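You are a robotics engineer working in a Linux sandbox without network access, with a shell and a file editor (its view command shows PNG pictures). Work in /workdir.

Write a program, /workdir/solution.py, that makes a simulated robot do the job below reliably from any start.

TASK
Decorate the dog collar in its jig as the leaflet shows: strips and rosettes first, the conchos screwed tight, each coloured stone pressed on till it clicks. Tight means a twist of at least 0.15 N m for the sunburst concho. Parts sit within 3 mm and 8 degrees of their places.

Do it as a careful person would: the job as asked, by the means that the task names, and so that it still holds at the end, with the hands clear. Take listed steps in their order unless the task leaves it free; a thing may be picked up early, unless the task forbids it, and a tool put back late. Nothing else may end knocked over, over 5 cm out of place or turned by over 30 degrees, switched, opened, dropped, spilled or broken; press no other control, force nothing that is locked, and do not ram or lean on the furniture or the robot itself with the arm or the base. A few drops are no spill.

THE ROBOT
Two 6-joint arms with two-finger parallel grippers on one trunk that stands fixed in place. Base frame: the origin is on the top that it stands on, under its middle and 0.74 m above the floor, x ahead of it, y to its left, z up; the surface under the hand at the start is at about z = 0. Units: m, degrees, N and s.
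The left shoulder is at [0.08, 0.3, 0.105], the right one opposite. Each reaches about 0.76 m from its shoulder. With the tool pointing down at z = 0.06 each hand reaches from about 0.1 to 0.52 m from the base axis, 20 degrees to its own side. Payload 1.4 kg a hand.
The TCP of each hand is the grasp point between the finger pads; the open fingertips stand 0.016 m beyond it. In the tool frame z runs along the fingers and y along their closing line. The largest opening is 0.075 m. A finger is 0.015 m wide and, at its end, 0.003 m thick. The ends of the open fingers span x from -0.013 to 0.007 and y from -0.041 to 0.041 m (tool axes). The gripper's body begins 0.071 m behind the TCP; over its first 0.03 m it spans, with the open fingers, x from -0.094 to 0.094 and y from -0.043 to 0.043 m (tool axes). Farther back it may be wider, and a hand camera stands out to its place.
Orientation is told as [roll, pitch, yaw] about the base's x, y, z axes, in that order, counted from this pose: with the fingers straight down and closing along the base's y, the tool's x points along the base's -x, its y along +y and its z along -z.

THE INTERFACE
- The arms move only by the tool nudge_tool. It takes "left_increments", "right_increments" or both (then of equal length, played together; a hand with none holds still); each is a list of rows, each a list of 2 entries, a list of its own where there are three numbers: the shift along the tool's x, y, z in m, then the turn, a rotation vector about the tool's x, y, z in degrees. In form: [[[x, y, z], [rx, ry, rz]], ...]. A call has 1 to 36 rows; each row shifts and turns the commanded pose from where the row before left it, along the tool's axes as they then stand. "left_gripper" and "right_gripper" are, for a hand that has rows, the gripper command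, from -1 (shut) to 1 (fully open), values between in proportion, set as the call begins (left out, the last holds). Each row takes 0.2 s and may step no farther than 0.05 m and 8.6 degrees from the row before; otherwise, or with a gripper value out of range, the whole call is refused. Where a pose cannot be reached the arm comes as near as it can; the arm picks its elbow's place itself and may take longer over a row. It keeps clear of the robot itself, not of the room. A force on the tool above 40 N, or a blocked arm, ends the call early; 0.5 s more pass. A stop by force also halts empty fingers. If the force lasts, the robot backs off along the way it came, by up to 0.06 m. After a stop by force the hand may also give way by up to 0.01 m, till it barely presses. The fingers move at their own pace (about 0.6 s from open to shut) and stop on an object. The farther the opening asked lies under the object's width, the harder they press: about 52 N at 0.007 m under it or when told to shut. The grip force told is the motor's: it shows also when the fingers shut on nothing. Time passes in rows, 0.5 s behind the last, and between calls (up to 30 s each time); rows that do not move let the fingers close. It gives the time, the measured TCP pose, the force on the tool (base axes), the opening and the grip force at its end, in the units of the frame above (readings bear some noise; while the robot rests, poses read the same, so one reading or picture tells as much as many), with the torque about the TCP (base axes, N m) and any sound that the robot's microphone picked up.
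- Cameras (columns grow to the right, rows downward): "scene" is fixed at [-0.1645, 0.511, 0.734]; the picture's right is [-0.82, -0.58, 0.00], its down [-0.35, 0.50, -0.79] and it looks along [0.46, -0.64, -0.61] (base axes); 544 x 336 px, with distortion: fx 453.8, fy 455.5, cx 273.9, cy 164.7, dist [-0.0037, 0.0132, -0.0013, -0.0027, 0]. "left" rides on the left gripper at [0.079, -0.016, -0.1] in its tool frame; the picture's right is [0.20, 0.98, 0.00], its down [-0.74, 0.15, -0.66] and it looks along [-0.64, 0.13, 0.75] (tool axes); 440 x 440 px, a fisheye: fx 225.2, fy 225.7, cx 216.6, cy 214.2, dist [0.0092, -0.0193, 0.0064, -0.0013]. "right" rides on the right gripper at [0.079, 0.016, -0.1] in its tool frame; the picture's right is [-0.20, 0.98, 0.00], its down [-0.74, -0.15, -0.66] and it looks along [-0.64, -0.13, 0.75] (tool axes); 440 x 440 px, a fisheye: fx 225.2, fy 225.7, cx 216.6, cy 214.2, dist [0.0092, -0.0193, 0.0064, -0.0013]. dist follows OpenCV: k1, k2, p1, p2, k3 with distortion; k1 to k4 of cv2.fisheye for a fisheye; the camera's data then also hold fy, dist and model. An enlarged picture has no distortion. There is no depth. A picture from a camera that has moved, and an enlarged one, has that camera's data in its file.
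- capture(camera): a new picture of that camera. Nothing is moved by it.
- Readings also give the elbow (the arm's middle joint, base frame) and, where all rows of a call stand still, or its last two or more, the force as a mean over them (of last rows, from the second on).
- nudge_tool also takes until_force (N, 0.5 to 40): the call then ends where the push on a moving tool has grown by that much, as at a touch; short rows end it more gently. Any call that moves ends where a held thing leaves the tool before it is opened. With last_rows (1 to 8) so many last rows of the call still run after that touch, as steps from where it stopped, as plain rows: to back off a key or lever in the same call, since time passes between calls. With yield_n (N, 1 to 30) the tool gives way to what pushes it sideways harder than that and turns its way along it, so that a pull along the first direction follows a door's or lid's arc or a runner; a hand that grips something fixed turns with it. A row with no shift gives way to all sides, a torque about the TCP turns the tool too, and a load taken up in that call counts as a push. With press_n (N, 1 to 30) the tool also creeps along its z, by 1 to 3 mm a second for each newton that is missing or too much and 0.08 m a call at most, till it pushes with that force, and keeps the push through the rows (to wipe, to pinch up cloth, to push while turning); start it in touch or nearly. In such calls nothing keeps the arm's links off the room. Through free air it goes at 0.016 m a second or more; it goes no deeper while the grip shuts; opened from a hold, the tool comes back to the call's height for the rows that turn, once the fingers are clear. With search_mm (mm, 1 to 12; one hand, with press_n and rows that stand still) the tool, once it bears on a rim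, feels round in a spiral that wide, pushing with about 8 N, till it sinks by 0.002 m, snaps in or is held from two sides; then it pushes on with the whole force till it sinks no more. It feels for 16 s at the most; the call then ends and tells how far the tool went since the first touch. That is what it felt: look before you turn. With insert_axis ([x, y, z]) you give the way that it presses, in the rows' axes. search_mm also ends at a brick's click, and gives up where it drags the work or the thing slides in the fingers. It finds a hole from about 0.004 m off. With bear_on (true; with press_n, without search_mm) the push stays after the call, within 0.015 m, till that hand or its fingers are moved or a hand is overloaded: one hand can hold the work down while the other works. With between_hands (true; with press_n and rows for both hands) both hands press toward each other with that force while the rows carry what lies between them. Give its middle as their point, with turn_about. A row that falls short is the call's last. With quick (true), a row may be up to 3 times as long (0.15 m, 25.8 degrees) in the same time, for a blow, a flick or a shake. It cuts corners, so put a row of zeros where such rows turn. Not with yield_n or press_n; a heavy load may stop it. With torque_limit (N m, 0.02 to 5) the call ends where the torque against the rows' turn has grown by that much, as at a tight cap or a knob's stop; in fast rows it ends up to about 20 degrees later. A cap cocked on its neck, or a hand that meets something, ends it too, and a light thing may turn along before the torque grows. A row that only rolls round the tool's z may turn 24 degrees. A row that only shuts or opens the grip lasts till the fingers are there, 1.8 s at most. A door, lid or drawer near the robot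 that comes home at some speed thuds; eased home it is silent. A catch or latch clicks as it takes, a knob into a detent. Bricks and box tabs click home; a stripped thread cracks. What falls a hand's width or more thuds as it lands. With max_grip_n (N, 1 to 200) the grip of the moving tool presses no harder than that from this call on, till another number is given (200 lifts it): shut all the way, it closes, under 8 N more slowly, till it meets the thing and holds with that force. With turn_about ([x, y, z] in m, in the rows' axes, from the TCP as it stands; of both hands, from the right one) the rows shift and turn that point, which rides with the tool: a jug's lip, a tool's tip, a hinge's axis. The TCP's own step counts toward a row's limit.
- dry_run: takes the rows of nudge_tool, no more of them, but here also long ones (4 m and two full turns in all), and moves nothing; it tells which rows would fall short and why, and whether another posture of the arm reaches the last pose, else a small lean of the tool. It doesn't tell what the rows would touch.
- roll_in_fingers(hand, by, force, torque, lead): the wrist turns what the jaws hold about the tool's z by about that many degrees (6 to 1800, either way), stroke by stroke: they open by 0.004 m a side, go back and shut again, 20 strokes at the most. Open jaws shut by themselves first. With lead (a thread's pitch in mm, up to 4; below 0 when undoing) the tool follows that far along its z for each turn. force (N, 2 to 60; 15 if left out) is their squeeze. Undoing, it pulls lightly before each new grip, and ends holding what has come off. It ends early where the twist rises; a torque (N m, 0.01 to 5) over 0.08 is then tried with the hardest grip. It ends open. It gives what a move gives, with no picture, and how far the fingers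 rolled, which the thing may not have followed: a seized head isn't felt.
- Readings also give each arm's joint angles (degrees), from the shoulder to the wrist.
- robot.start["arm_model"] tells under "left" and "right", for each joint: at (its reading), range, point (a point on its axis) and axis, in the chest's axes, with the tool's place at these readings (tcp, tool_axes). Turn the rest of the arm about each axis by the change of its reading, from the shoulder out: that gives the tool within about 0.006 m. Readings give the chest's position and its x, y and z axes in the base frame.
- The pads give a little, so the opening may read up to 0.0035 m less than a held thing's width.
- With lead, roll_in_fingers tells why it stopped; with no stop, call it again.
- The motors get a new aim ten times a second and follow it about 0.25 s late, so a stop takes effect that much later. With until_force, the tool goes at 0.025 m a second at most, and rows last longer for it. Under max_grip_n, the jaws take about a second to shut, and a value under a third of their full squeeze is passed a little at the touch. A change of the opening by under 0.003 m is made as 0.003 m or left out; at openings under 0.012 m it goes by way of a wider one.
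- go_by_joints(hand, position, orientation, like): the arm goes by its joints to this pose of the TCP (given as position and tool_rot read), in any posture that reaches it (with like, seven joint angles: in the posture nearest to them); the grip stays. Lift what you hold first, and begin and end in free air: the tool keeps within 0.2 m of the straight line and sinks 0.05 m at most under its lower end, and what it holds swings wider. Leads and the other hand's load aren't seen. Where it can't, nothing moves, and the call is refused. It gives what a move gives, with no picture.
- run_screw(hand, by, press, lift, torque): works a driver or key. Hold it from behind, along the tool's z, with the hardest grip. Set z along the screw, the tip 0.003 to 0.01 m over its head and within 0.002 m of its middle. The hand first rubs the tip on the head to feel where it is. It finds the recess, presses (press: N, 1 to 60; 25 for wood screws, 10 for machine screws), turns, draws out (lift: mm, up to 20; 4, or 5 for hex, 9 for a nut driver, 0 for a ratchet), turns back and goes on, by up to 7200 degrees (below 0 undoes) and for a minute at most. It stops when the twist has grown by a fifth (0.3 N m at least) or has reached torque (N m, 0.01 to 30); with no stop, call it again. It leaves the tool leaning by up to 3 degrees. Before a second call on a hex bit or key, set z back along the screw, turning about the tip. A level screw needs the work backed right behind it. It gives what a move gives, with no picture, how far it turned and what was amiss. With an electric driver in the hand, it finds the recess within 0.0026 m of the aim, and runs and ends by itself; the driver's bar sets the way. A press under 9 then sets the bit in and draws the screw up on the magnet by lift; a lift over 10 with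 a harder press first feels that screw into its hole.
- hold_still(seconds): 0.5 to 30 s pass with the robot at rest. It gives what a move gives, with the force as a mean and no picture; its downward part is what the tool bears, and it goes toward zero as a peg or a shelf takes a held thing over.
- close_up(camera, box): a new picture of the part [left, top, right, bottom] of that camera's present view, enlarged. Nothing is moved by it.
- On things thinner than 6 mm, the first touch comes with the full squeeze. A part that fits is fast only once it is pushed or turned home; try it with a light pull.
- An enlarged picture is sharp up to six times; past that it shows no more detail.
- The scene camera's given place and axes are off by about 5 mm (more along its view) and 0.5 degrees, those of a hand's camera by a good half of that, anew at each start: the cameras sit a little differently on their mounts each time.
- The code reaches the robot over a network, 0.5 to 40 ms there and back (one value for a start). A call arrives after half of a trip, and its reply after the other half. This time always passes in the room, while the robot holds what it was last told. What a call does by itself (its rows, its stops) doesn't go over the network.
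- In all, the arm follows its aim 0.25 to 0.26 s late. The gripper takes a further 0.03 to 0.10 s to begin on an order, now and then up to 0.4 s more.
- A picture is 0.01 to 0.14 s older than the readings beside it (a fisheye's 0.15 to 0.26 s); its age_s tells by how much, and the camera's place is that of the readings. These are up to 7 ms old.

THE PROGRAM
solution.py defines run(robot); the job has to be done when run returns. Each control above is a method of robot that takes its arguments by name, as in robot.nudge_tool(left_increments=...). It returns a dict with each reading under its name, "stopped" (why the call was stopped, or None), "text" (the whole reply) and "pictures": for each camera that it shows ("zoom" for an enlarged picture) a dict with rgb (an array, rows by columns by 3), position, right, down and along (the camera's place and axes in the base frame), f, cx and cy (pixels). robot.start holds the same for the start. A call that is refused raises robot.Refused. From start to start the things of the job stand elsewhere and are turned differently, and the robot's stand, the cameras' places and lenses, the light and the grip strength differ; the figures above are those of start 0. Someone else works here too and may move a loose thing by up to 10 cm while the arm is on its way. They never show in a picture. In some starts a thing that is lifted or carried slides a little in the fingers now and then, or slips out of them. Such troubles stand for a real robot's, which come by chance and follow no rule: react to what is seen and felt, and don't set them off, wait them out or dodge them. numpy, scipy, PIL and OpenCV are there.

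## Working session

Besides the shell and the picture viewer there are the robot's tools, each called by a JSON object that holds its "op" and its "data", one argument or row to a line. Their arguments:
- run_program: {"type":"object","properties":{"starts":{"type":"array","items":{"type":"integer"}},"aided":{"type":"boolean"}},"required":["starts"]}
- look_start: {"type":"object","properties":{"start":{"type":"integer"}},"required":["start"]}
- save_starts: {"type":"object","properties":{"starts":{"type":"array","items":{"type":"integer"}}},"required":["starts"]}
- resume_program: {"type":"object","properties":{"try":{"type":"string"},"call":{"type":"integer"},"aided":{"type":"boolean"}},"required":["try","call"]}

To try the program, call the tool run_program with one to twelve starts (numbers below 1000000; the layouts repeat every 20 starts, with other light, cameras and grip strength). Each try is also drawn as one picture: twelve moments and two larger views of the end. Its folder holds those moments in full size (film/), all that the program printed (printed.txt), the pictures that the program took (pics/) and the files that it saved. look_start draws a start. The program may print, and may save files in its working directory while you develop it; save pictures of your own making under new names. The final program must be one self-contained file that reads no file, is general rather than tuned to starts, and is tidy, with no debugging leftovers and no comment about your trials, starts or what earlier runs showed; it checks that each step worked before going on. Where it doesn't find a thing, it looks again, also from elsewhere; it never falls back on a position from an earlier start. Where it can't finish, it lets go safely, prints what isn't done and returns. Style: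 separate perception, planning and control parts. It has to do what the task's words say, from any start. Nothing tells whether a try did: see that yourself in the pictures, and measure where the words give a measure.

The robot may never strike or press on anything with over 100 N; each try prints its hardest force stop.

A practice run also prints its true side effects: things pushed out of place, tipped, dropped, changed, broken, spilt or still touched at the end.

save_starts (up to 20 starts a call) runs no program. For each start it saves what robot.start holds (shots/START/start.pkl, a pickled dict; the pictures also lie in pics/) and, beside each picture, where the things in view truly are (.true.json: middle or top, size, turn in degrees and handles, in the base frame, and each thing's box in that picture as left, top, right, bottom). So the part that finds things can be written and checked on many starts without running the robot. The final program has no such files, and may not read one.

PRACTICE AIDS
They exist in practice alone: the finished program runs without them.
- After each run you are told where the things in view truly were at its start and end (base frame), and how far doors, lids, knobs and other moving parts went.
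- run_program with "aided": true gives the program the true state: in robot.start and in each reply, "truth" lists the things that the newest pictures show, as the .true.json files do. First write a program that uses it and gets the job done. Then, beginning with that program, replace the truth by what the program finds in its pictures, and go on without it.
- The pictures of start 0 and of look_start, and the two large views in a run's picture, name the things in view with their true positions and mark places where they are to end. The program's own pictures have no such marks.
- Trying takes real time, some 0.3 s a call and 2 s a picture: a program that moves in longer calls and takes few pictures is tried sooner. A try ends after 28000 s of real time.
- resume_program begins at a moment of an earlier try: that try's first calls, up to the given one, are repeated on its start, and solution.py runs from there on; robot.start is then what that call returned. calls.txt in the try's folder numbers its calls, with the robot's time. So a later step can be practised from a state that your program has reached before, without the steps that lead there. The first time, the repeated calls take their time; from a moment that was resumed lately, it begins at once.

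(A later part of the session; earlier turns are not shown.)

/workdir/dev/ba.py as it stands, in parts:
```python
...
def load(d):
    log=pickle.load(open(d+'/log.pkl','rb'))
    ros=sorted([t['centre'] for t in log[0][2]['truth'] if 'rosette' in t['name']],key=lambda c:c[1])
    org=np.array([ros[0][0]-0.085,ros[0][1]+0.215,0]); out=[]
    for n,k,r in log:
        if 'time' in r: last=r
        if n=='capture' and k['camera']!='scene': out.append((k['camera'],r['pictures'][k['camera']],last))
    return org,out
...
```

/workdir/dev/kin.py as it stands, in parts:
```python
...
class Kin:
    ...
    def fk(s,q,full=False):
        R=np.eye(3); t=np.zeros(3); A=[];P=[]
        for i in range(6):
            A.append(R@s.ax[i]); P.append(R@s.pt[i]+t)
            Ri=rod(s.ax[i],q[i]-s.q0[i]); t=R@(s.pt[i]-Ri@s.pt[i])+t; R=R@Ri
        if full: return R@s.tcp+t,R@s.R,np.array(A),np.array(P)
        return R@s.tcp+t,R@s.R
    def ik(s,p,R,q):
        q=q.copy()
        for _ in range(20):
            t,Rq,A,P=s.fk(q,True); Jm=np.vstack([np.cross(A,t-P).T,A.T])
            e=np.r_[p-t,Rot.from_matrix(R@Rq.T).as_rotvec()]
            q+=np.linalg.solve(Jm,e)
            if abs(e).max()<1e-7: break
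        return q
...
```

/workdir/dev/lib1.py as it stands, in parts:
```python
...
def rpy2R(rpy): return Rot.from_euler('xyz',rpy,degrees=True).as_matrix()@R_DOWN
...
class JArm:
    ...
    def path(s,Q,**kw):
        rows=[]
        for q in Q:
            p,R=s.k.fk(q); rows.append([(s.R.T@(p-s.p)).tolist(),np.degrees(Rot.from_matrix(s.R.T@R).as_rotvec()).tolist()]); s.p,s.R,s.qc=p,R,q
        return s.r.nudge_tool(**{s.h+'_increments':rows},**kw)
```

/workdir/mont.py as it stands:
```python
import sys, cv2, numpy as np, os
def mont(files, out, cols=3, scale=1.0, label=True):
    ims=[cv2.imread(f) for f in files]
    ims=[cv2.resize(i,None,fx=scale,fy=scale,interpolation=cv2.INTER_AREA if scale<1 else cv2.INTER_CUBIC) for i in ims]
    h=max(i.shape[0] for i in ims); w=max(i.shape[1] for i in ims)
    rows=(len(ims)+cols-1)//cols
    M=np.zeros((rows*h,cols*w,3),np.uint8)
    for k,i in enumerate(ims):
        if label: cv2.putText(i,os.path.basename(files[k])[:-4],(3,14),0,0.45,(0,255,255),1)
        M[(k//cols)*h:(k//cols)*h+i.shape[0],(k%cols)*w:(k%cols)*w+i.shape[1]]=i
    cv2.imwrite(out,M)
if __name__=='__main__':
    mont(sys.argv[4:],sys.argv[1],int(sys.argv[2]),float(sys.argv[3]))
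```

View /workdir/start0/pics/000_scene.png

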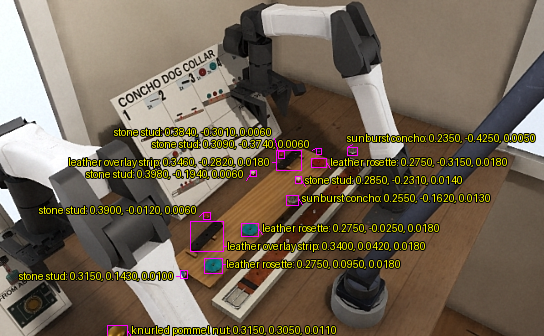

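```bash
cd /workdir; cat dev/ba.py dev/ba4.py dev/ba7.py dev/ortho0.py; ls runs/006_start24/pics | head -80; ls runs/008_start24/pics | head -60; cat start0/pics/000_right.json
```

```text
import sys; sys.path.insert(0,'dev')
from lib0 import *
from scipy.optimize import least_squares
from scipy.ndimage import map_coordinates, gaussian_filter1d
G=dict(jw=0.034,jy1=0.258,jy0=-0.282,jh=0.017,iw=0.020,iy1=0.246,iy0=-0.270,bx0=0.057,bx1=0.177,by1=0.235,by0=-0.253,bh=0.008,ch=0.016)
def segs(g):
    S=[]
    def rect(x0,x1,y0,y1,z,sg,kind):
        # outward normal * sg points to the dark side
        S.append(([x0,y0,z],[x0,y1,z],[-sg,0,0],kind)); S.append(([x1,y0,z],[x1,y1,z],[sg,0,0],kind))
        S.append(([x0,y0,z],[x1,y0,z],[0,-sg,0],kind)); S.append(([x0,y1,z],[x1,y1,z],[0,sg,0],kind))
    rect(-g['jw'],g['jw'],g['jy0'],g['jy1'],g['jh'],1,'jo')
    rect(-g['iw'],g['iw'],g['iy0'],g['iy1'],g['jh'],-1,'ji')
    rect(g['bx0'],g['bx1'],g['by0'],g['by1'],g['bh'],1,'b')
    return S
NS=[int(np.linalg.norm(np.subtract(b,a))/0.005) for a,b,n,k in segs(G)]
def samples(g):
    P=[];N=[];T=[];I=[]
    for i,((a,b,n,k),m) in enumerate(zip(segs(g),NS)):
        t=np.linspace(0,1,m+2)[1:-1,None]; a=np.array(a);b=np.array(b)
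        P.append(a+t*(b-a)); N.append(np.tile(n,(m,1))); T.append(np.tile((b-a)/np.linalg.norm(b-a),(m,1))); I+= [i]*m
    return np.vstack(P),np.vstack(N).astype(float),np.vstack(T),np.array(I)
def moved(p,x):
    q=dict(p); R=Rot.from_rotvec(x[3:6]).as_matrix()
    q['position']=p['position']+x[:3]
    for k in ('right','down','along'): q[k]=R@p[k]
    return q
def finger_mask(p):
    return None
def measure(p,L,g,org,rng):
    P,N,T,I=samples(g); P=P+org
    u=project(p,P); t=project(p,P+T*1e-4)-u; t/=np.linalg.norm(t,axis=1)[:,None]
    n=np.c_[t[:,1],-t[:,0]]; s=np.sign(((project(p,P+N*1e-4)-u)*n).sum(1)); n*=s[:,None]
    H,W=L.shape
    ok=(u[:,0]>3)&(u[:,0]<W-4)&(u[:,1]>3)&(u[:,1]<H-4)&((P-p['position'])@p['along']>0.02)
    if p.get('model')=='fisheye': ok&=np.hypot(u[:,0]-p['cx'],u[:,1]-p['cy'])<228
    ds=np.arange(-rng-2,rng+2.01,0.25)
    q=u[:,None]+ds[None,:,None]*n[:,None]
    prof=map_coordinates(L,[q[...,1],q[...,0]],order=1,mode='nearest')
    gr=-gaussian_filter1d(prof,3,axis=1,order=1)[:,8:-8]*4; ds=ds[8:-8]
    w=gr*np.exp(-0.5*(ds/rng)**2)
    j=np.clip(w.argmax(1),1,len(ds)-2); k=np.arange(len(j))
    for _ in range(4):
        j=np.clip(j+(gr[k,j+1]>gr[k,j])-1*(gr[k,j-1]>gr[k,j]),1,len(ds)-2)
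    a,b,c=gr[k,j-1],gr[k,j],gr[k,j+1]
    d=ds[j]+0.25*np.clip(0.5*(a-c)/np.minimum(a-2*b+c,-1e-9),-1,1)
    ok&=(b>4)&(j>1)&(j<len(ds)-2)
    return np.where(ok)[0],(u+d[:,None]*n)[ok],n[ok],b[ok]
def lum(p): return p['rgb'].astype(np.float32)@np.array([0.3,0.5,0.2],np.float32)
def fit(p,org,g,ranges=(20,14,9,6,4,2.5,2)):
    L=lum(p); x=np.zeros(6); P=samples(g)[0]+org
    for rng in ranges:
        idx,m,n,s=measure(moved(p,x),L,g,org,rng)
        f=lambda x: np.r_[((project(moved(p,x),P[idx])-m)*n).sum(1),x[:3]/0.01*rng/5,x[3:]/0.05*rng/5]
        x=least_squares(f,x,loss='cauchy',f_scale=max(rng/6,0.25),x_scale=[1,1,1,4,4,4]).x
    r=f(x)[:-6]
    return x,idx,m,n,r
def draw(p,org,g,idx=None,m=None,r=None,s=2):
    im=cv2.resize(p['rgb'][:,:,::-1],None,fx=s,fy=s,interpolation=cv2.INTER_CUBIC)
    for u in project(p,samples(g)[0]+org): cv2.circle(im,tuple(np.round((u+.5)*s-.5).astype(int)),1,(0,255,0),-1)
    return im
def load(d):
    log=pickle.load(open(d+'/log.pkl','rb'))
    ros=sorted([t['centre'] for t in log[0][2]['truth'] if 'rosette' in t['name']],key=lambda c:c[1])
    org=np.array([ros[0][0]-0.085,ros[0][1]+0.215,0]); out=[]
    for n,k,r in log:
        if 'time' in r: last=r
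        if n=='capture' and k['camera']!='scene': out.append((k['camera'],r['pictures'][k['camera']],last))
    return org,out
if __name__=='__main__':
    org,obs=load(sys.argv[1]); ims=[]
    for h,p,last in obs:
        x,idx,m,n,r=fit(p,org,G)
        print(h,np.round(x[:3]*1000,1),np.round(np.degrees(x[3:]),2),len(idx),(abs(r)<0.5).sum(),last[h+'_joint angles'])
        ims.append(draw(moved(p,x),org,G,s=1))
    cv2.imwrite('pics/a.png',np.vstack([np.hstack(ims[i*4+j] for j in range(4)) if 0 else np.hstack([ims[i*4+j] for j in range(4)]) for i in (0,1,8)]))
import sys; sys.path.insert(0,'dev')
from ba import *
from kin import *
from scipy.sparse import lil_matrix
G.update(jw=0.034,jy1=0.258,jy0=-0.283,jh=0.017,iw=0.0196,iy1=0.2466,iy0=-0.2707,bx0=0.060,bx1=0.168,by1=0.235,by0=-0.255,bh=0.008)
ROS=np.array([[0.085,-0.215,0.0175],[0.085,0.075,0.0175],[0.085,0.195,0.0175]])
def rospts(p,org):
    rgb=p['rgb'].astype(float); out=[]
    for k,c in enumerate(ROS):
        c=c+org; u=project(p,c)[0]; rad=0.018*p['f']/np.linalg.norm(c-p['position'])*1.2
        if min(u)<rad or u[0]>440-rad or u[1]>440-rad or np.hypot(*(u-215))>228-rad: continue
        m=((rgb[...,0]>2.3*rgb[...,1])&(rgb[...,2]>0.75*rgb[...,1])) if k==0 else (rgb[...,2]>1.4*rgb[...,0])&(rgb[...,2]>35)
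        n,l,st,ce=cv2.connectedComponentsWithStats(m.astype(np.uint8))
        if n<2: continue
        sc=st[1:,4]*(np.linalg.norm(ce[1:]-u,axis=1)<25); i=1+np.argmax(sc)
        if sc.max()<30: continue
        a=np.linspace(0,2*np.pi,24,endpoint=False); ring=np.vstack([c+np.c_[0.0177*np.cos(a),0.0177*np.sin(a),0*a+dz] for dz in (-.0015,.0015)])
        Mm=cv2.moments(cv2.convexHull(project(p,ring).astype(np.float32)))
        cnt=max(cv2.findContours((l==i).astype(np.uint8),0,1)[0],key=len); M=cv2.moments(cv2.convexHull(cnt))
        if abs(np.sqrt(M['m00']/np.pi)+0.4-np.sqrt(Mm['m00']/np.pi))>0.7: continue
        out.append((k,np.array([M['m10']/M['m00'],M['m01']/M['m00']])-np.array([Mm['m10']/Mm['m00'],Mm['m01']/Mm['m00']])+u))
    return out
def fit2(p,org,g,x,ranges):
    L=lum(p); P=samples(g)[0]+org; x0=x.copy()
    for rng in ranges:
        q=moved(p,x); idx,m,n,s=measure(q,L,g,org,rng); pts=rospts(q,org)
        def f(x):
            q=moved(p,x)
            return np.concatenate([((project(q,P[idx])-m)*n).sum(1)]+[np.repeat((project(q,ROS[k]+org)[0]-u)*0.5,20) for k,u in pts]+[(x-x0)[:3]/0.01*max(1,rng/3),(x-x0)[3:]/0.05*max(1,rng/3)])
        x=least_squares(f,x,loss='cauchy',f_scale=max(rng/6,0.25),x_scale=[1,1,1,4,4,4]).x
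    r=f(x)[:len(idx)]
    return x,(idx,m,n,pts),(abs(r)<0.4)
if __name__=='__main__':
    A=[]
    for s in (24,31,28):
        org,obs=load('runs/006_start%d'%s)
        for h,p,last in obs:
            tcp=np.array(last[h+'_position']); d=tcp[:2]-[0.06,0.3 if h=='left' else -0.3]; d/=np.linalg.norm(d)
            best=None
            for tilt in (2,4,6):
              for dz in (0,-0.008):
                w=np.radians(tilt)*np.array([d[1],-d[0],0]); x=np.r_[np.cross(w,p['position']-tcp)+[0,0,dz],w]
                x,m,inl=fit2(p,org,G,x,(12,8,5,3,2))
                sc=inl.sum()+20*len(m[3])
                if best is None or sc>best[0]: best=(sc,x,m,inl)
            A.append(dict(s=s,h=h,p=p,last=last,org=org,x=best[1],m=best[2],inl=best[3]))
    pickle.dump(A,open('dev/ba4.pkl','wb'))
import sys; sys.path.insert(0,'dev')
from ba4 import *
np.set_printoptions(suppress=True,linewidth=190)
O=pickle.load(open('dev/ba6.pkl','rb'))
def torque(k,q):
    t,R,A,P=k.fk(q,True); gv=np.array([0,0,-9.81]); c6=t+R@[-0.03,0,-0.13]
    masses=[(1.4,(P[1]+P[2])/2,2),(0.9,(P[2]+P[3])/2,3),(0.45,P[3]*.3+P[4]*.7,4),(0.4,P[5],5),(0.8,c6,6)]
    return np.array([sum(m*A[i]@np.cross(c-P[i],gv) for m,c,n in masses if i<n) for i in range(6)])
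def model(o,v):
    k=o['k']; dq=v[:6]+np.r_[0,v[15:18]*torque(k,o['q'])[1:4],0,0]
    t,R=k.fk(o['q']+dq); cam=o['R'].T@(o['cam']-o['t'])
    c=t+R@(cam+v[6:9])+v[12:15]; Rc=R@Rot.from_rotvec(v[9:12]).as_matrix()
    return np.r_[c-o['cam'],Rot.from_matrix(Rc@o['R'].T).as_rotvec()]
for name,sd in (('joints+mount',[.06]*6+[.003]*3+[.006]*3+[1e-6]*3+[1e-6]*3),('+base',[.06]*6+[.003]*3+[.006]*3+[.005]*3+[1e-6]*3),('+sag',[.06]*6+[.003]*3+[.006]*3+[1e-6]*3+[.01]*3),('all',[.06]*6+[.003]*3+[.006]*3+[.005]*3+[.01]*3)):
  print(name)
  for s in (24,31,28):
    for h in ('right','left'):
        B=[o for o in O if o['s']==s and o['h']==h]
        Ws=[np.linalg.cholesky(np.linalg.inv(np.linalg.inv(o['info']/0.5**2)+np.diag([.0005**2]*3+[.002**2]*3))).T for o in B]
        f=lambda v: np.concatenate([W@(model(o,v)-o['x']) for o,W in zip(B,Ws)]+[v/np.array(sd)])
        v=least_squares(f,np.zeros(18),x_scale=np.array(sd),loss='soft_l1').x
        E=[]
        for o in B:
            e=model(o,v)-o['x']; E.append(np.r_[(e[:3]+np.cross(e[3:],o['t']-o['cam']))*1000,np.degrees(e[3:])])
        print(s,h[0],np.degrees(v[:6]).round(1),(v[6:9]*1e3).round(1),np.degrees(v[9:12]).round(1),(v[12:15]*1e3).round(1),np.degrees(v[15:]).round(2),'res',np.std(E,0).round(2))
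import sys; sys.path.insert(0,'dev')
from lib0 import *
import glob
def ortho(p,x0,x1,y0,y1,z,res):
    # image: columns = -y, rows = -x
    ys=np.arange(y1,y0,-res); xs=np.arange(x1,x0,-res)
    Y,X=np.meshgrid(ys,xs); u=project(p,np.c_[X.ravel(),Y.ravel(),np.full(X.size,z)]).astype(np.float32)
    return cv2.remap(p['rgb'],u[:,0].reshape(X.shape),u[:,1].reshape(X.shape),cv2.INTER_CUBIC)
if __name__=='__main__':
    for d in sorted(glob.glob('runs/005_*')):
        log=pickle.load(open(d+'/log.pkl','rb'))
        for n,k,r in log:
            for t in r.get('truth',[]):
                if 'collar' in t['name'] or 'jig' in t['name']: print(d,n,t); break
        print(d, log[0][2]['pictures']['scene']['position'])
000_left.json
000_left.png
000_right.json
000_right.png
000_scene.json
000_scene.png
005_right.json
005_right.png
008_right.json
008_right.png
012_right.json
012_right.png
015_right.json
015_right.png
018_right.json
018_right.png
022_right.json
022_right.png
025_right.json
025_right.png
029_right.json
029_right.png
032_right.json
032_right.png
038_right.json
038_right.png
042_right.json
042_right.png
045_right.json
045_right.png
049_right.json
049_right.png
052_right.json
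052_right.png
056_right.json
056_right.png
059_right.json
059_right.png
062_right.json
062_right.png
066_right.json
066_right.png
069_right.json
069_right.png
073_right.json
073_right.png
076_right.json
076_right.png
080_right.json
080_right.png
083_right.json
083_right.png
087_right.json
087_right.png
091_right.json
091_right.png
094_right.json
094_right.png
098_zoom.json
098_zoom.png
100_zoom.json
100_zoom.png
102_zoom.json
102_zoom.png
105_zoom.json
105_zoom.png
107_zoom.json
107_zoom.png
109_zoom.json
109_zoom.png
110_zoom.json
110_zoom.png
111_scene.json
111_scene.png
112_zoom.json
112_zoom.png
119_left.json
119_left.png
123_left.json
123_left.png
000_left.json
000_left.png
000_right.json
000_right.png
000_scene.json
000_scene.png
007_left.json
007_left.png
008_left.json
008_left.png
009_zoom.json
009_zoom.png
010_left.json
010_left.png
011_zoom.json
011_zoom.png
013_left.json
013_left.png
014_zoom.json
014_zoom.png
015_zoom.json
015_zoom.png
021_left.json
021_left.png
022_zoom.json
022_zoom.png
023_left.json
023_left.png
024_zoom.json
024_zoom.png
025_left.json
025_left.png
026_zoom.json
026_zoom.png
027_left.json
027_left.png
028_zoom.json
028_zoom.png
035_left.json
035_left.png
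036_zoom.json
036_zoom.png
037_left.json
037_left.png
038_zoom.json
038_zoom.png
039_left.json
039_left.png
040_zoom.json
040_zoom.png
{"position": [0.3219, -0.2805, 0.2229], "right": [0.1939, 0.981, 0.0075], "down": [0.753, -0.1538, 0.6398], "along": [0.6288, -0.1184, -0.7686], "f": 225.2, "cx": 216.6, "cy": 214.2, "fy": 225.7, "dist": [0.0092, -0.0193, 0.0064, -0.0013], "model": "fisheye", "age_s": 0.207}
```

```bash
cd /workdir; sed -n 150,400p truth20.txt | grep -v rosette | grep -v others; python3 -c "
import pickle
s=pickle.load(open('shots/0/start.pkl','rb'))
print(s['arm_model'])
print(s['text'])
"
```

```text
   stone stud (0.174, -0.145, 0.006) -178.0 0 [0.0, 0.012] 
   stone stud (0.193, -0.448, 0.006) -27.0 0 [0.0, 0.012] 
   stone stud (0.347, -0.252, 0.014) -11.0 0 [0.008, 0.02] 
   stone stud (0.368, -0.145, 0.014) -163.0 0 [0.008, 0.02] 
   stone stud (0.429, -0.441, 0.006) -71.0 0 [0.0, 0.012] 
   stone stud (0.446, -0.296, 0.006) -23.0 0 [0.0, 0.012] 
   sunburst concho (0.303, -0.167, 0.013) -136.0 0 [0.008, 0.019] 
   sunburst concho (0.404, -0.099, 0.013) -105.0 0 [0.008, 0.019] 
   sunburst concho (0.452, -0.209, 0.005) 85.0 0 [0.0, 0.011] 
-- 10
   leather overlay strip (0.328, -0.201, 0.01) -91.0 0 [0.008, 0.011] 
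   leather overlay strip (0.336, 0.057, 0.018) -86.0 0 [0.016, 0.019] 
   stone stud (0.124, -0.036, 0.006) -65.0 0 [0.0, 0.012] 
   stone stud (0.301, 0.205, 0.006) -89.0 0 [0.0, 0.012] 
   stone stud (0.377, 0.046, 0.006) 93.0 0 [0.0, 0.012] 
   stone stud (0.397, -0.031, 0.006) 61.0 0 [0.0, 0.012] 
   stone stud (0.408, -0.116, 0.006) -77.0 0 [0.0, 0.012] 
   stone stud (0.412, -0.308, 0.006) -39.0 0 [0.0, 0.012] 
   sunburst concho (0.261, -0.099, 0.013) 128.0 0 [0.008, 0.019] 
   sunburst concho (0.276, -0.23, 0.013) -105.0 0 [0.008, 0.019] 
-- 11
   leather overlay strip (0.335, -0.185, 0.018) -90.0 0 [0.016, 0.019] 
   leather overlay strip (0.335, 0.165, 0.018) -90.0 0 [0.016, 0.019] 
   stone stud (0.247, 0.242, 0.006) -12.0 0 [0.0, 0.012] 
   stone stud (0.307, -0.109, 0.014) 4.0 0 [0.008, 0.02] 
   stone stud (0.309, -0.324, 0.006) -66.0 0 [0.0, 0.012] 
   stone stud (0.33, -0.283, 0.006) 6.0 0 [0.0, 0.012] 
   stone stud (0.395, -0.002, 0.006) -179.0 0 [0.0, 0.012] 
   stone stud (0.401, -0.196, 0.006) -164.0 0 [0.0, 0.012] 
   sunburst concho (0.257, -0.349, 0.005) 88.0 0 [0.0, 0.011] 
   sunburst concho (0.323, -0.044, 0.013) -93.0 0 [0.008, 0.019] 
   sunburst concho (0.329, 0.057, 0.013) -19.0 0 [0.008, 0.019] 
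-- 12
   leather overlay strip (0.38, -0.13, 0.015) -93.0 7 [0.008, 0.022] 
   leather overlay strip (0.381, 0.141, 0.017) -93.0 9 [0.008, 0.026] 
   stone stud (0.188, -0.322, 0.006) -121.0 0 [0.0, 0.012] 
   stone stud (0.31, -0.351, 0.006) 124.0 0 [0.0, 0.012] 
   stone stud (0.371, 0.306, 0.006) -36.0 0 [0.0, 0.012] 
   stone stud (0.43, -0.015, 0.006) 49.0 0 [0.0, 0.012] 
   stone stud (0.438, 0.072, 0.006) 9.0 0 [0.0, 0.012] 
   stone stud (0.439, -0.119, 0.006) 81.0 0 [0.0, 0.012] 
   sunburst concho (0.306, 0.275, 0.005) -4.0 0 [0.0, 0.011] 
   sunburst concho (0.324, -0.107, 0.013) -84.0 0 [0.008, 0.019] 
   sunburst concho (0.337, -0.025, 0.013) -113.0 0 [0.008, 0.019] 
-- 13
   leather overlay strip (0.339, -0.187, 0.018) -84.0 0 [0.016, 0.019] 
   leather overlay strip (0.339, 0.157, 0.018) -93.0 0 [0.016, 0.019] 
   stone stud (0.238, 0.143, 0.006) 21.0 0 [0.0, 0.012] 
   stone stud (0.268, 0.289, 0.006) 144.0 0 [0.0, 0.012] 
   stone stud (0.303, -0.092, 0.014) -70.0 0 [0.008, 0.02] 
   stone stud (0.391, 0.166, 0.006) 57.0 0 [0.0, 0.012] 
   stone stud (0.4, -0.27, 0.006) 126.0 0 [0.0, 0.012] 
   stone stud (0.409, 0.042, 0.006) -10.0 0 [0.0, 0.012] 
   sunburst concho (0.247, -0.044, 0.012) -47.0 36 [-0.003, 0.028] 
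   sunburst concho (0.326, 0.304, 0.005) -75.0 0 [0.0, 0.011] 
   sunburst concho (0.398, -0.156, 0.005) -14.0 0 [0.0, 0.011] 
-- 14
   leather overlay strip (0.349, -0.149, 0.01) -84.0 0 [0.008, 0.011] 
   leather overlay strip (0.385, 0.115, 0.018) -90.0 0 [0.016, 0.019] 
   stone stud (0.286, -0.185, 0.006) -161.0 0 [0.0, 0.012] 
   stone stud (0.405, -0.389, 0.006) -86.0 0 [0.0, 0.012] 
   stone stud (0.405, 0.193, 0.01) 123.0 38 [-0.002, 0.021] 
   stone stud (0.442, -0.013, 0.006) 130.0 0 [0.0, 0.012] 
   stone stud (0.447, -0.117, 0.006) -177.0 0 [0.0, 0.012] 
   stone stud (0.462, 0.08, 0.006) -101.0 0 [0.0, 0.012] 
   sunburst concho (0.19, 0.256, 0.005) -98.0 0 [0.0, 0.011] 
   sunburst concho (0.334, -0.318, 0.009) -118.0 19 [-0.001, 0.02] 
   sunburst concho (0.436, -0.208, 0.005) 48.0 0 [0.0, 0.011] 
-- 15
   leather overlay strip (0.375, 0.214, 0.018) -91.0 0 [0.016, 0.019] 
   leather overlay strip (0.381, -0.129, 0.018) -90.0 0 [0.016, 0.019] 
   stone stud (0.369, -0.213, 0.01) -149.0 40 [-0.002, 0.022] 
   stone stud (0.404, -0.026, 0.014) -50.0 0 [0.008, 0.02] 
   stone stud (0.458, -0.188, 0.006) 5.0 0 [0.0, 0.012] 
   stone stud (0.459, -0.026, 0.006) -59.0 0 [0.0, 0.012] 
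   stone stud (0.461, -0.094, 0.006) 18.0 0 [0.0, 0.012] 
   stone stud (0.465, 0.075, 0.006) 99.0 0 [0.0, 0.012] 
   sunburst concho (0.163, -0.213, 0.005) 45.0 0 [0.0, 0.011] 
   sunburst concho (0.28, 0.351, 0.005) 31.0 0 [0.0, 0.011] 
   sunburst concho (0.314, -0.058, 0.013) -127.0 0 [0.008, 0.019] 
-- 16
   leather overlay strip (0.376, -0.338, 0.018) -88.0 0 [0.016, 0.019] 
   leather overlay strip (0.395, -0.014, 0.018) -87.0 0 [0.016, 0.019] 
   stone stud (0.178, -0.226, 0.006) 9.0 0 [0.0, 0.012] 
   stone stud (0.243, 0.15, 0.006) -42.0 0 [0.0, 0.012] 
   stone stud (0.444, -0.112, 0.006) -34.0 0 [0.0, 0.012] 
   stone stud (0.447, -0.002, 0.006) 54.0 0 [0.0, 0.012] 
   stone stud (0.461, -0.217, 0.006) -180.0 0 [0.0, 0.012] 
   stone stud (0.465, -0.367, 0.006) 10.0 0 [0.0, 0.012] 
   sunburst concho (0.371, -0.145, 0.013) 51.0 0 [0.008, 0.019] 
   sunburst concho (0.432, -0.302, 0.005) 37.0 0 [0.0, 0.011] 
   sunburst concho (0.433, 0.11, 0.005) -132.0 0 [0.0, 0.011] 
-- 17
   leather overlay strip (0.339, -0.082, 0.01) -86.0 0 [0.008, 0.011] 
   leather overlay strip (0.382, 0.213, 0.018) -95.0 0 [0.016, 0.019] 
   stone stud (0.181, -0.104, 0.006) 125.0 0 [0.0, 0.012] 
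   stone stud (0.339, 0.304, 0.006) -174.0 0 [0.0, 0.012] 
   stone stud (0.364, -0.232, 0.006) 67.0 0 [0.0, 0.012] 
   stone stud (0.376, 0.099, 0.014) 2.0 0 [0.008, 0.02] 
   stone stud (0.451, 0.018, 0.006) -89.0 0 [0.0, 0.012] 
   stone stud (0.456, 0.077, 0.006) 140.0 0 [0.0, 0.012] 
   sunburst concho (0.316, 0.354, 0.005) -163.0 0 [0.0, 0.011] 
   sunburst concho (0.447, -0.155, 0.005) 65.0 0 [0.0, 0.011] 
   sunburst concho (0.45, -0.063, 0.005) -178.0 0 [0.0, 0.011] 
-- 18
   leather overlay strip (0.38, 0.169, 0.018) -89.0 0 [0.016, 0.019] 
   leather overlay strip (0.387, -0.188, 0.018) -92.0 0 [0.016, 0.019] 
   stone stud (0.159, -0.043, 0.006) -137.0 0 [0.0, 0.012] 
   stone stud (0.294, -0.312, 0.006) 56.0 0 [0.0, 0.012] 
   stone stud (0.361, 0.028, 0.014) -126.0 0 [0.008, 0.02] 
   stone stud (0.371, 0.083, 0.014) 9.0 0 [0.008, 0.02] 
   stone stud (0.44, -0.013, 0.006) 175.0 0 [0.0, 0.012] 
   stone stud (0.454, 0.028, 0.006) 84.0 0 [0.0, 0.012] 
   sunburst concho (0.346, -0.101, 0.013) -104.0 0 [0.008, 0.019] 
   sunburst concho (0.448, -0.196, 0.005) 71.0 0 [0.0, 0.011] 
   sunburst concho (0.449, 0.13, 0.005) -103.0 0 [0.0, 0.011] 
-- 19
   leather overlay strip (0.375, -0.28, 0.015) -94.0 7 [0.008, 0.022] 
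   leather overlay strip (0.385, 0.015, 0.018) -90.0 0 [0.016, 0.019] 
   stone stud (0.328, -0.446, 0.006) 23.0 0 [0.0, 0.012] 
   stone stud (0.409, 0.109, 0.006) 106.0 0 [0.0, 0.012] 
   stone stud (0.431, -0.126, 0.006) 59.0 0 [0.0, 0.012] 
   stone stud (0.46, -0.074, 0.006) -168.0 0 [0.0, 0.012] 
   stone stud (0.466, -0.176, 0.006) -98.0 0 [0.0, 0.012] 
   stone stud (0.494, -0.407, 0.006) 44.0 0 [0.0, 0.012] 
   sunburst concho (0.296, 0.159, 0.005) 105.0 0 [0.0, 0.011] 
   sunburst concho (0.301, -0.187, 0.013) -120.0 0 [0.008, 0.019] 
   sunburst concho (0.457, -0.33, 0.005) 109.0 0 [0.0, 0.011] 
{'left': {'at': [0.5, 25.1, 0.0, 76.04, 79.14, 89.49, 0.62], 'range': [[-148.0, 173.0], [-88.0, 118.0], [0.0, 0.0], [2.0, 175.0], [-88.0, 88.0], [2.0, 178.0], [-118.0, 118.0]], 'point': [[0.06, 0.3, -0.0409], [0.08, 0.2998, 0.0], [0.08, 0.2998, 0.0], [0.192, 0.2988, 0.2391], [0.4439, 0.2967, 0.2507], [0.4831, 0.2963, 0.1765], [0.4434, 0.2964, 0.1414]], 'axis': [[0.0, 0.0, -1.0], [0.0087, 1.0, 0.0], [0.0, 0.0, 0.0], [0.0087, 1.0, 0.0], [0.0087, 1.0, 0.0], [1.0, -0.0087, -0.0049], [0.005, 0.0088, 0.9999]], 'slides': [False, False, False, False, False, False, False], 'tcp': [0.3987, 0.2951, 0.0106], 'tool_axes': [[-1.0, -0.0022, 0.005], [-0.0022, 1.0, -0.0088], [-0.005, -0.0088, -0.9999]]}, 'right': {'at': [0.49, 26.0, 0.0, 73.73, 81.46, 89.29, -0.1], 'range': [[-148.0, 173.0], [-88.0, 118.0], [0.0, 0.0], [2.0, 175.0], [-88.0, 88.0], [2.0, 178.0], [-118.0, 118.0]], 'point': [[0.06, -0.3, -0.0409], [0.08, -0.2998, 0.0], [0.08, -0.2998, 0.0], [0.1957, -0.2988, 0.2373], [0.4473, -0.2966, 0.2551], [0.4853, -0.2963, 0.1803], [0.4451, -0.2962, 0.1458]], 'axis': [[0.0, 0.0, 1.0], [-0.0086, 1.0, 0.0], [0.0, 0.0, 0.0], [-0.0086, 1.0, 0.0], [-0.0086, 1.0, 0.0], [-0.9998, -0.0086, 0.0207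], [-0.0208, 0.0123, -0.9997]], 'slides': [False, False, False, False, False, False, False], 'tcp': [0.3983, -0.2951, 0.0157], 'tool_axes': [[-0.9997, -0.0103, 0.0207], [-0.01, 0.9999, 0.0125], [-0.0208, 0.0123, -0.9997]]}}
time: 0.0
left_position: [0.3987, 0.2951, 0.1156]
left_tool_rot: [-0.5, 0.3, 0.1]
left_force: [0.5, 0.1, -0.4]
left_ft_torque: [0.03, -0.02, 0.01]
left_opening: 0.075
left_gripper_force: 0.0
left_joint angles: [0.5, 25.1, 0.0, 76.0, 79.1, 89.5, 0.6]
left_elbow: [0.192, 0.2989, 0.3441]
right_position: [0.3981, -0.2952, 0.1207]
right_tool_rot: [0.7, 1.2, 0.6]
right_force: [0.0, -0.3, -0.4]
right_ft_torque: [-0.03, 0.02, 0.01]
right_opening: 0.075
right_gripper_force: 0.0
right_joint angles: [0.5, 26.0, 0.0, 73.7, 81.5, 89.3, -0.1]
right_elbow: [0.1959, -0.299, 0.3421]
chest position: [0.0001, 0.0, 0.1047]
chest axes: [[1.0, 0.0, 0.0], [0.0, 1.0, 0.0], [0.0, 0.0, 1.0]]
```

```bash
cd /workdir; python3 mont.py pics/m1.png 3 1 runs/006_start24/pics/{005,015,042,069}_right.png runs/006_start24/pics/{098,102}_zoom.png; python3 mont.py pics/m2.png 3 1 runs/008_start24/pics/{022,024,026,036,038,040}_zoom.png; cat runs/006_start24/calls.txt | head -30
```

```text
1 1.8 s nudge_tool
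2 1.8 s dry_run
3 5.5 s nudge_tool
4 5.5 s capture
5 5.6 s dry_run
6 8.9 s nudge_tool
7 9.0 s capture
8 9.0 s dry_run
9 11.5 s nudge_tool
10 11.6 s capture
11 11.6 s dry_run
12 13.2 s nudge_tool
13 13.2 s capture
14 13.2 s dry_run
15 15.8 s nudge_tool
16 15.8 s capture
17 15.8 s dry_run
18 17.6 s nudge_tool
19 17.6 s capture
20 17.6 s dry_run
21 19.8 s nudge_tool
22 19.8 s capture
23 19.8 s dry_run
24 24.6 s nudge_tool
25 24.6 s capture
26 24.6 s dry_run
27 28.8 s nudge_tool
28 28.8 s capture
29 28.8 s dry_run
30 28.9 s dry_run
```

View /workdir/pics/m1.png

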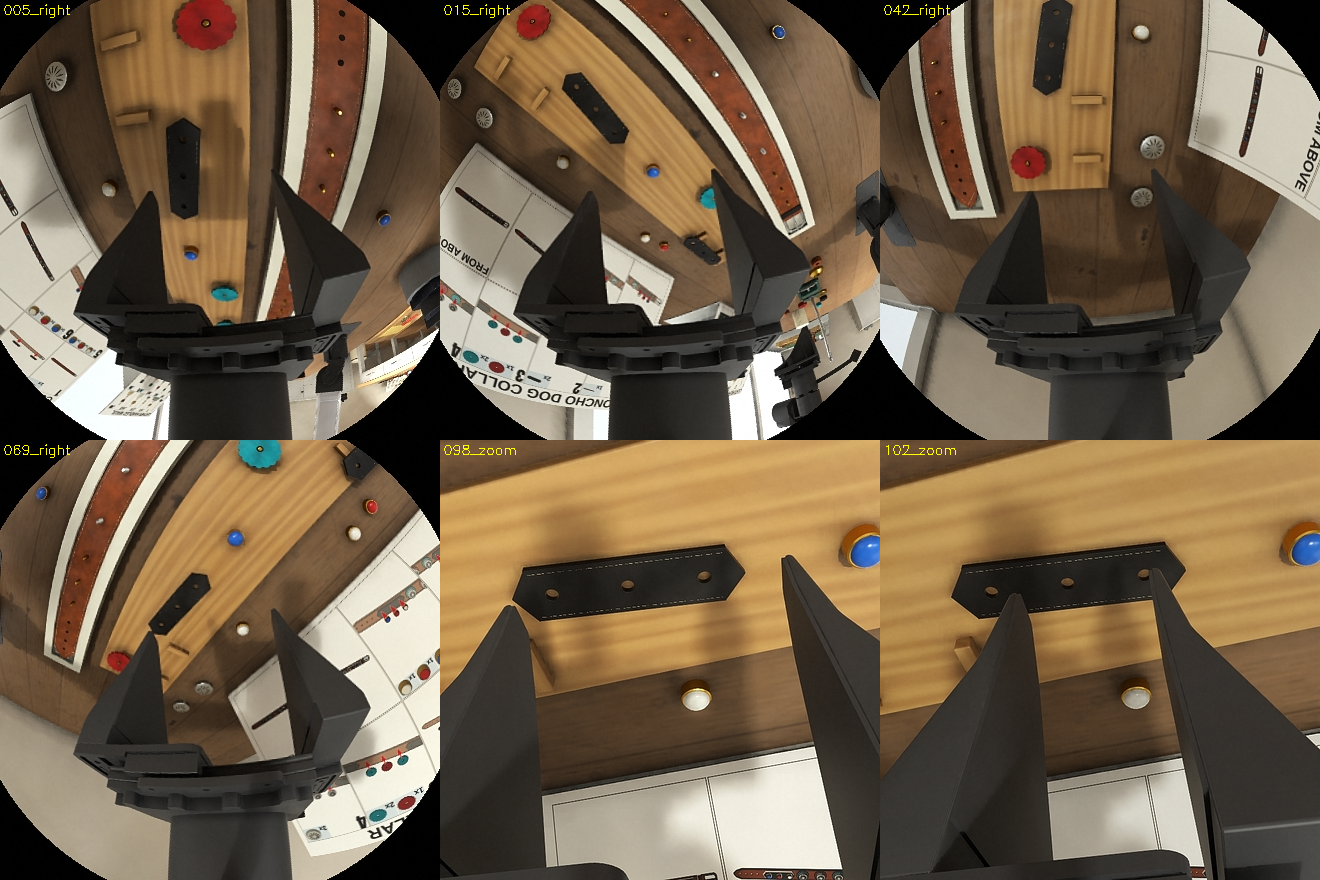

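View /workdir/pics/m2.png

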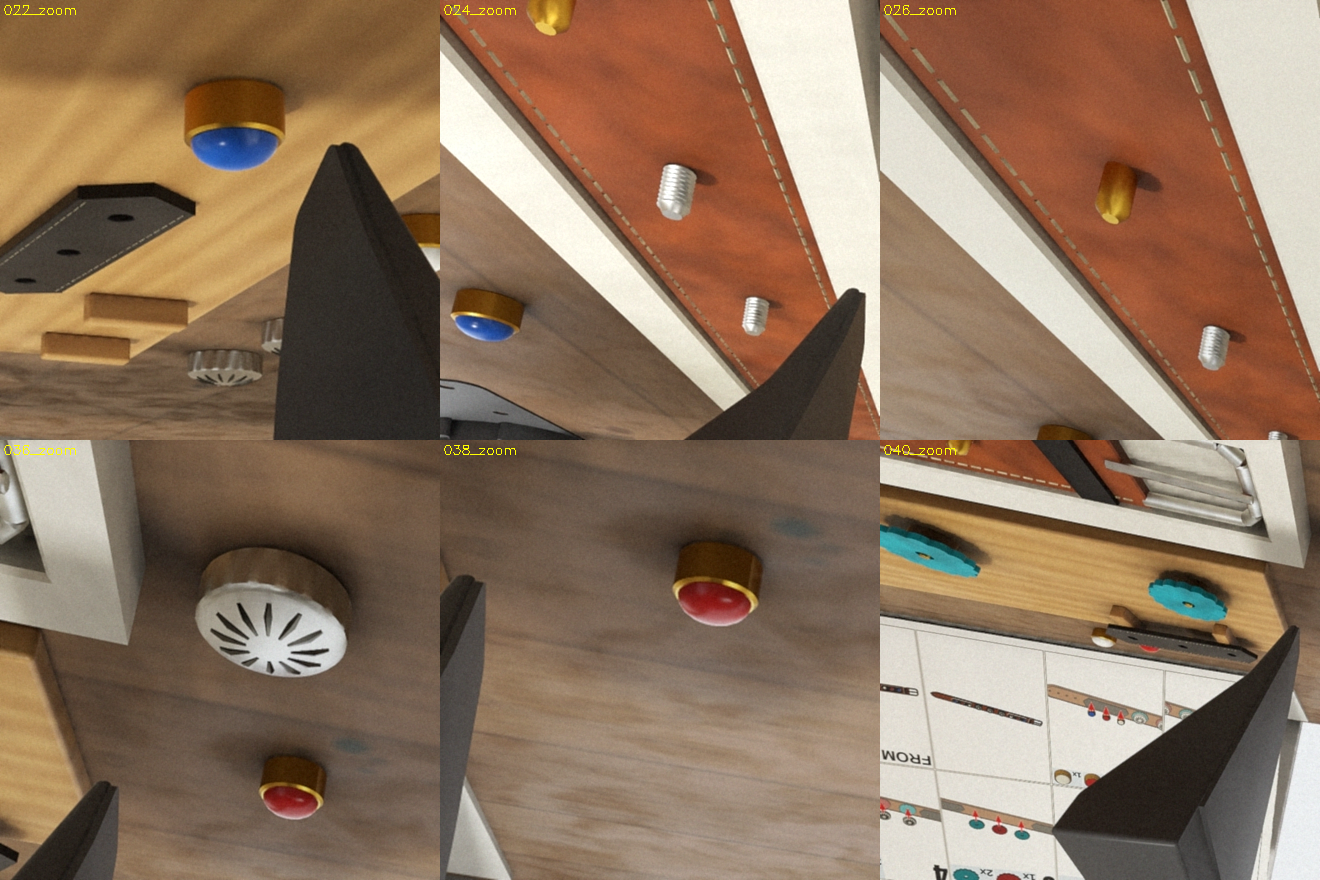

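```bash
cd /workdir; ls runs/007_start0 runs/007_start24; cat > dev/stiff.py <<'E'
import sys; sys.path.insert(0,'dev')
from kin import *
np.set_printoptions(suppress=True,linewidth=190,precision=3)
for d in ('runs/007_start0','runs/007_start24','runs/008_start24'):
  try: log=pickle.load(open(d+'/log.pkl','rb'))
  except Exception as e: print(e); continue
  for h in ('right','left'):
    k=Kin(log[0][2],h); p=None; D=[];T=[]
    for n,kw,r in log:
        if n=='go_by_joints' and kw['hand']==h: p=np.array(kw['position']); R=rpy2R(kw['orientation'])
        elif n=='nudge_tool' and h+'_increments' in kw and p is not None:
            for s,w in kw[h+'_increments']: p=p+R@s; R=R@Rot.from_rotvec(w,degrees=True).as_matrix()
        else: continue
        q=k.ik(np.array(r[h+'_position']),rpy2R(r[h+'_tool_rot']),np.radians(np.array(r[h+'_joint angles'])[J])); qc=k.ik(p,R,q)
        t,Rq,A,P=k.fk(q,True); Jm=np.vstack([np.cross(A,t-P).T,A.T])
        D.append(qc-q); T.append(Jm.T@np.r_[r[h+'_force'],r[h+'_ft_torque']])
    if len(D)<8: continue
    D=np.array(D);T=np.array(T); print(d,h,len(D))
    for i in range(6):
        ok=abs(D[:,i])<0.04
        c=np.polyfit(D[ok,i],T[ok,i],1); print('  ',i,c,np.std(T[ok,i]-np.polyval(c,D[ok,i])).round(3),np.degrees(D[ok,i].std()).round(2))
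E
python3 dev/stiff.py
```

```text
runs/007_start0:
calls.txt
film
film.png
out.pkl
pics
printed.txt
solution.py

runs/007_start24:
calls.txt
film
film.png
out.pkl
pics
printed.txt
solution.py
[Errno 2] No such file or directory: 'runs/007_start0/log.pkl'
[Errno 2] No such file or directory: 'runs/007_start24/log.pkl'
```

```bash
cd /workdir; python3 - <<'E'
import sys; sys.path.insert(0,'dev')
from lib0 import *
for s in (24,31,28):
  log=pickle.load(open('runs/006_start%d/log.pkl'%s,'rb'))
  for i,(n,k,r) in enumerate(log):
    if 'time' in r: last=r
    if n=='close_up' and k['camera']!='scene':
        p=r['pictures']['zoom']; print(s,i,k['camera'],np.round(k['box']),last[k['camera']+'_opening'],round(p['f']),round(p['cx'],1),round(p['cy'],1),p.get('fy'),p['rgb'].mean().round())
E
python3 mont.py pics/m1.png 3 1 runs/006_start31/pics/*_zoom.png >/dev/null; python3 -c "
import cv2
im=cv2.imread('/workdir/pics/m1.png'); im=im[:880]; im=(255*(im/255.)**0.55).astype('uint8'); cv2.imwrite('/workdir/pics/m1.png',im)"
```

```text
24 84 right [127 125 307 305] 0.075 491 218.7 217.5 None 109.0
24 86 right [127 125 307 305] 0.049 491 218.7 217.5 None 100.0
24 88 right [127 125 307 305] 0.0361 491 218.7 217.5 None 91.0
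24 90 right [127 125 307 305] 0.026 491 218.7 217.5 None 101.0
24 92 right [127 125 307 305] 0.016 491 218.7 217.5 None 99.0
24 94 right [127 125 307 305] 0.0 491 218.7 217.5 None 105.0
24 95 right [180 150 254 224] 0.0 1291 217.2 381.9 None 94.0
24 183 left [127 125 307 305] 0.075 491 218.7 217.5 None 96.0
24 185 left [127 125 307 305] 0.049 491 218.7 217.5 None 89.0
24 187 left [127 125 307 305] 0.0361 491 218.7 217.5 None 93.0
24 189 left [127 125 307 305] 0.026 491 218.7 217.5 None 91.0
24 191 left [127 125 307 305] 0.016 491 218.7 217.5 None 88.0
24 193 left [127 125 307 305] 0.0 491 218.7 217.5 None 88.0
24 194 left [180 150 254 224] 0.0 1291 217.2 381.9 None 107.0
31 84 right [127 125 307 305] 0.075 491 218.7 217.5 None 112.0
31 86 right [127 125 307 305] 0.049 491 218.7 217.5 None 108.0
31 88 right [127 125 307 305] 0.036 491 218.7 217.5 None 106.0
31 90 right [127 125 307 305] 0.026 491 218.7 217.5 None 98.0
31 92 right [127 125 307 305] 0.016 491 218.7 217.5 None 110.0
31 94 right [127 125 307 305] 0.0 491 218.7 217.5 None 116.0
31 95 right [180 150 254 224] 0.0 1291 217.2 381.9 None 118.0
31 187 left [127 125 307 305] 0.075 491 218.7 217.5 None 129.0
31 189 left [127 125 307 305] 0.049 491 218.7 217.5 None 122.0
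31 191 left [127 125 307 305] 0.036 491 218.7 217.5 None 110.0
31 193 left [127 125 307 305] 0.026 491 218.7 217.5 None 109.0
31 195 left [127 125 307 305] 0.016 491 218.7 217.5 None 113.0
31 197 left [127 125 307 305] 0.0 491 218.7 217.5 None 117.0
31 198 left [180 150 254 224] 0.0 1291 217.2 381.9 None 147.0
28 83 right [127 125 307 305] 0.075 491 218.7 217.5 None 103.0
28 85 right [127 125 307 305] 0.049 491 218.7 217.5 None 99.0
28 87 right [127 125 307 305] 0.036 491 218.7 217.5 None 107.0
28 89 right [127 125 307 305] 0.026 491 218.7 217.5 None 95.0
28 91 right [127 125 307 305] 0.016 491 218.7 217.5 None 100.0
28 93 right [127 125 307 305] 0.0 491 218.7 217.5 None 101.0
28 94 right [180 150 254 224] 0.0 1291 217.2 381.9 None 114.0
28 181 left [127 125 307 305] 0.075 491 218.7 217.5 None 94.0
28 183 left [127 125 307 305] 0.049 491 218.7 217.5 None 110.0
28 185 left [127 125 307 305] 0.036 491 218.7 217.5 None 89.0
28 187 left [127 125 307 305] 0.026 491 218.7 217.5 None 89.0
28 189 left [127 125 307 305] 0.016 491 218.7 217.5 None 89.0
28 191 left [127 125 307 305] 0.0 491 218.7 217.5 None 95.0
28 192 left [180 150 254 224] 0.0 1291 217.2 381.9 None 98.0
```

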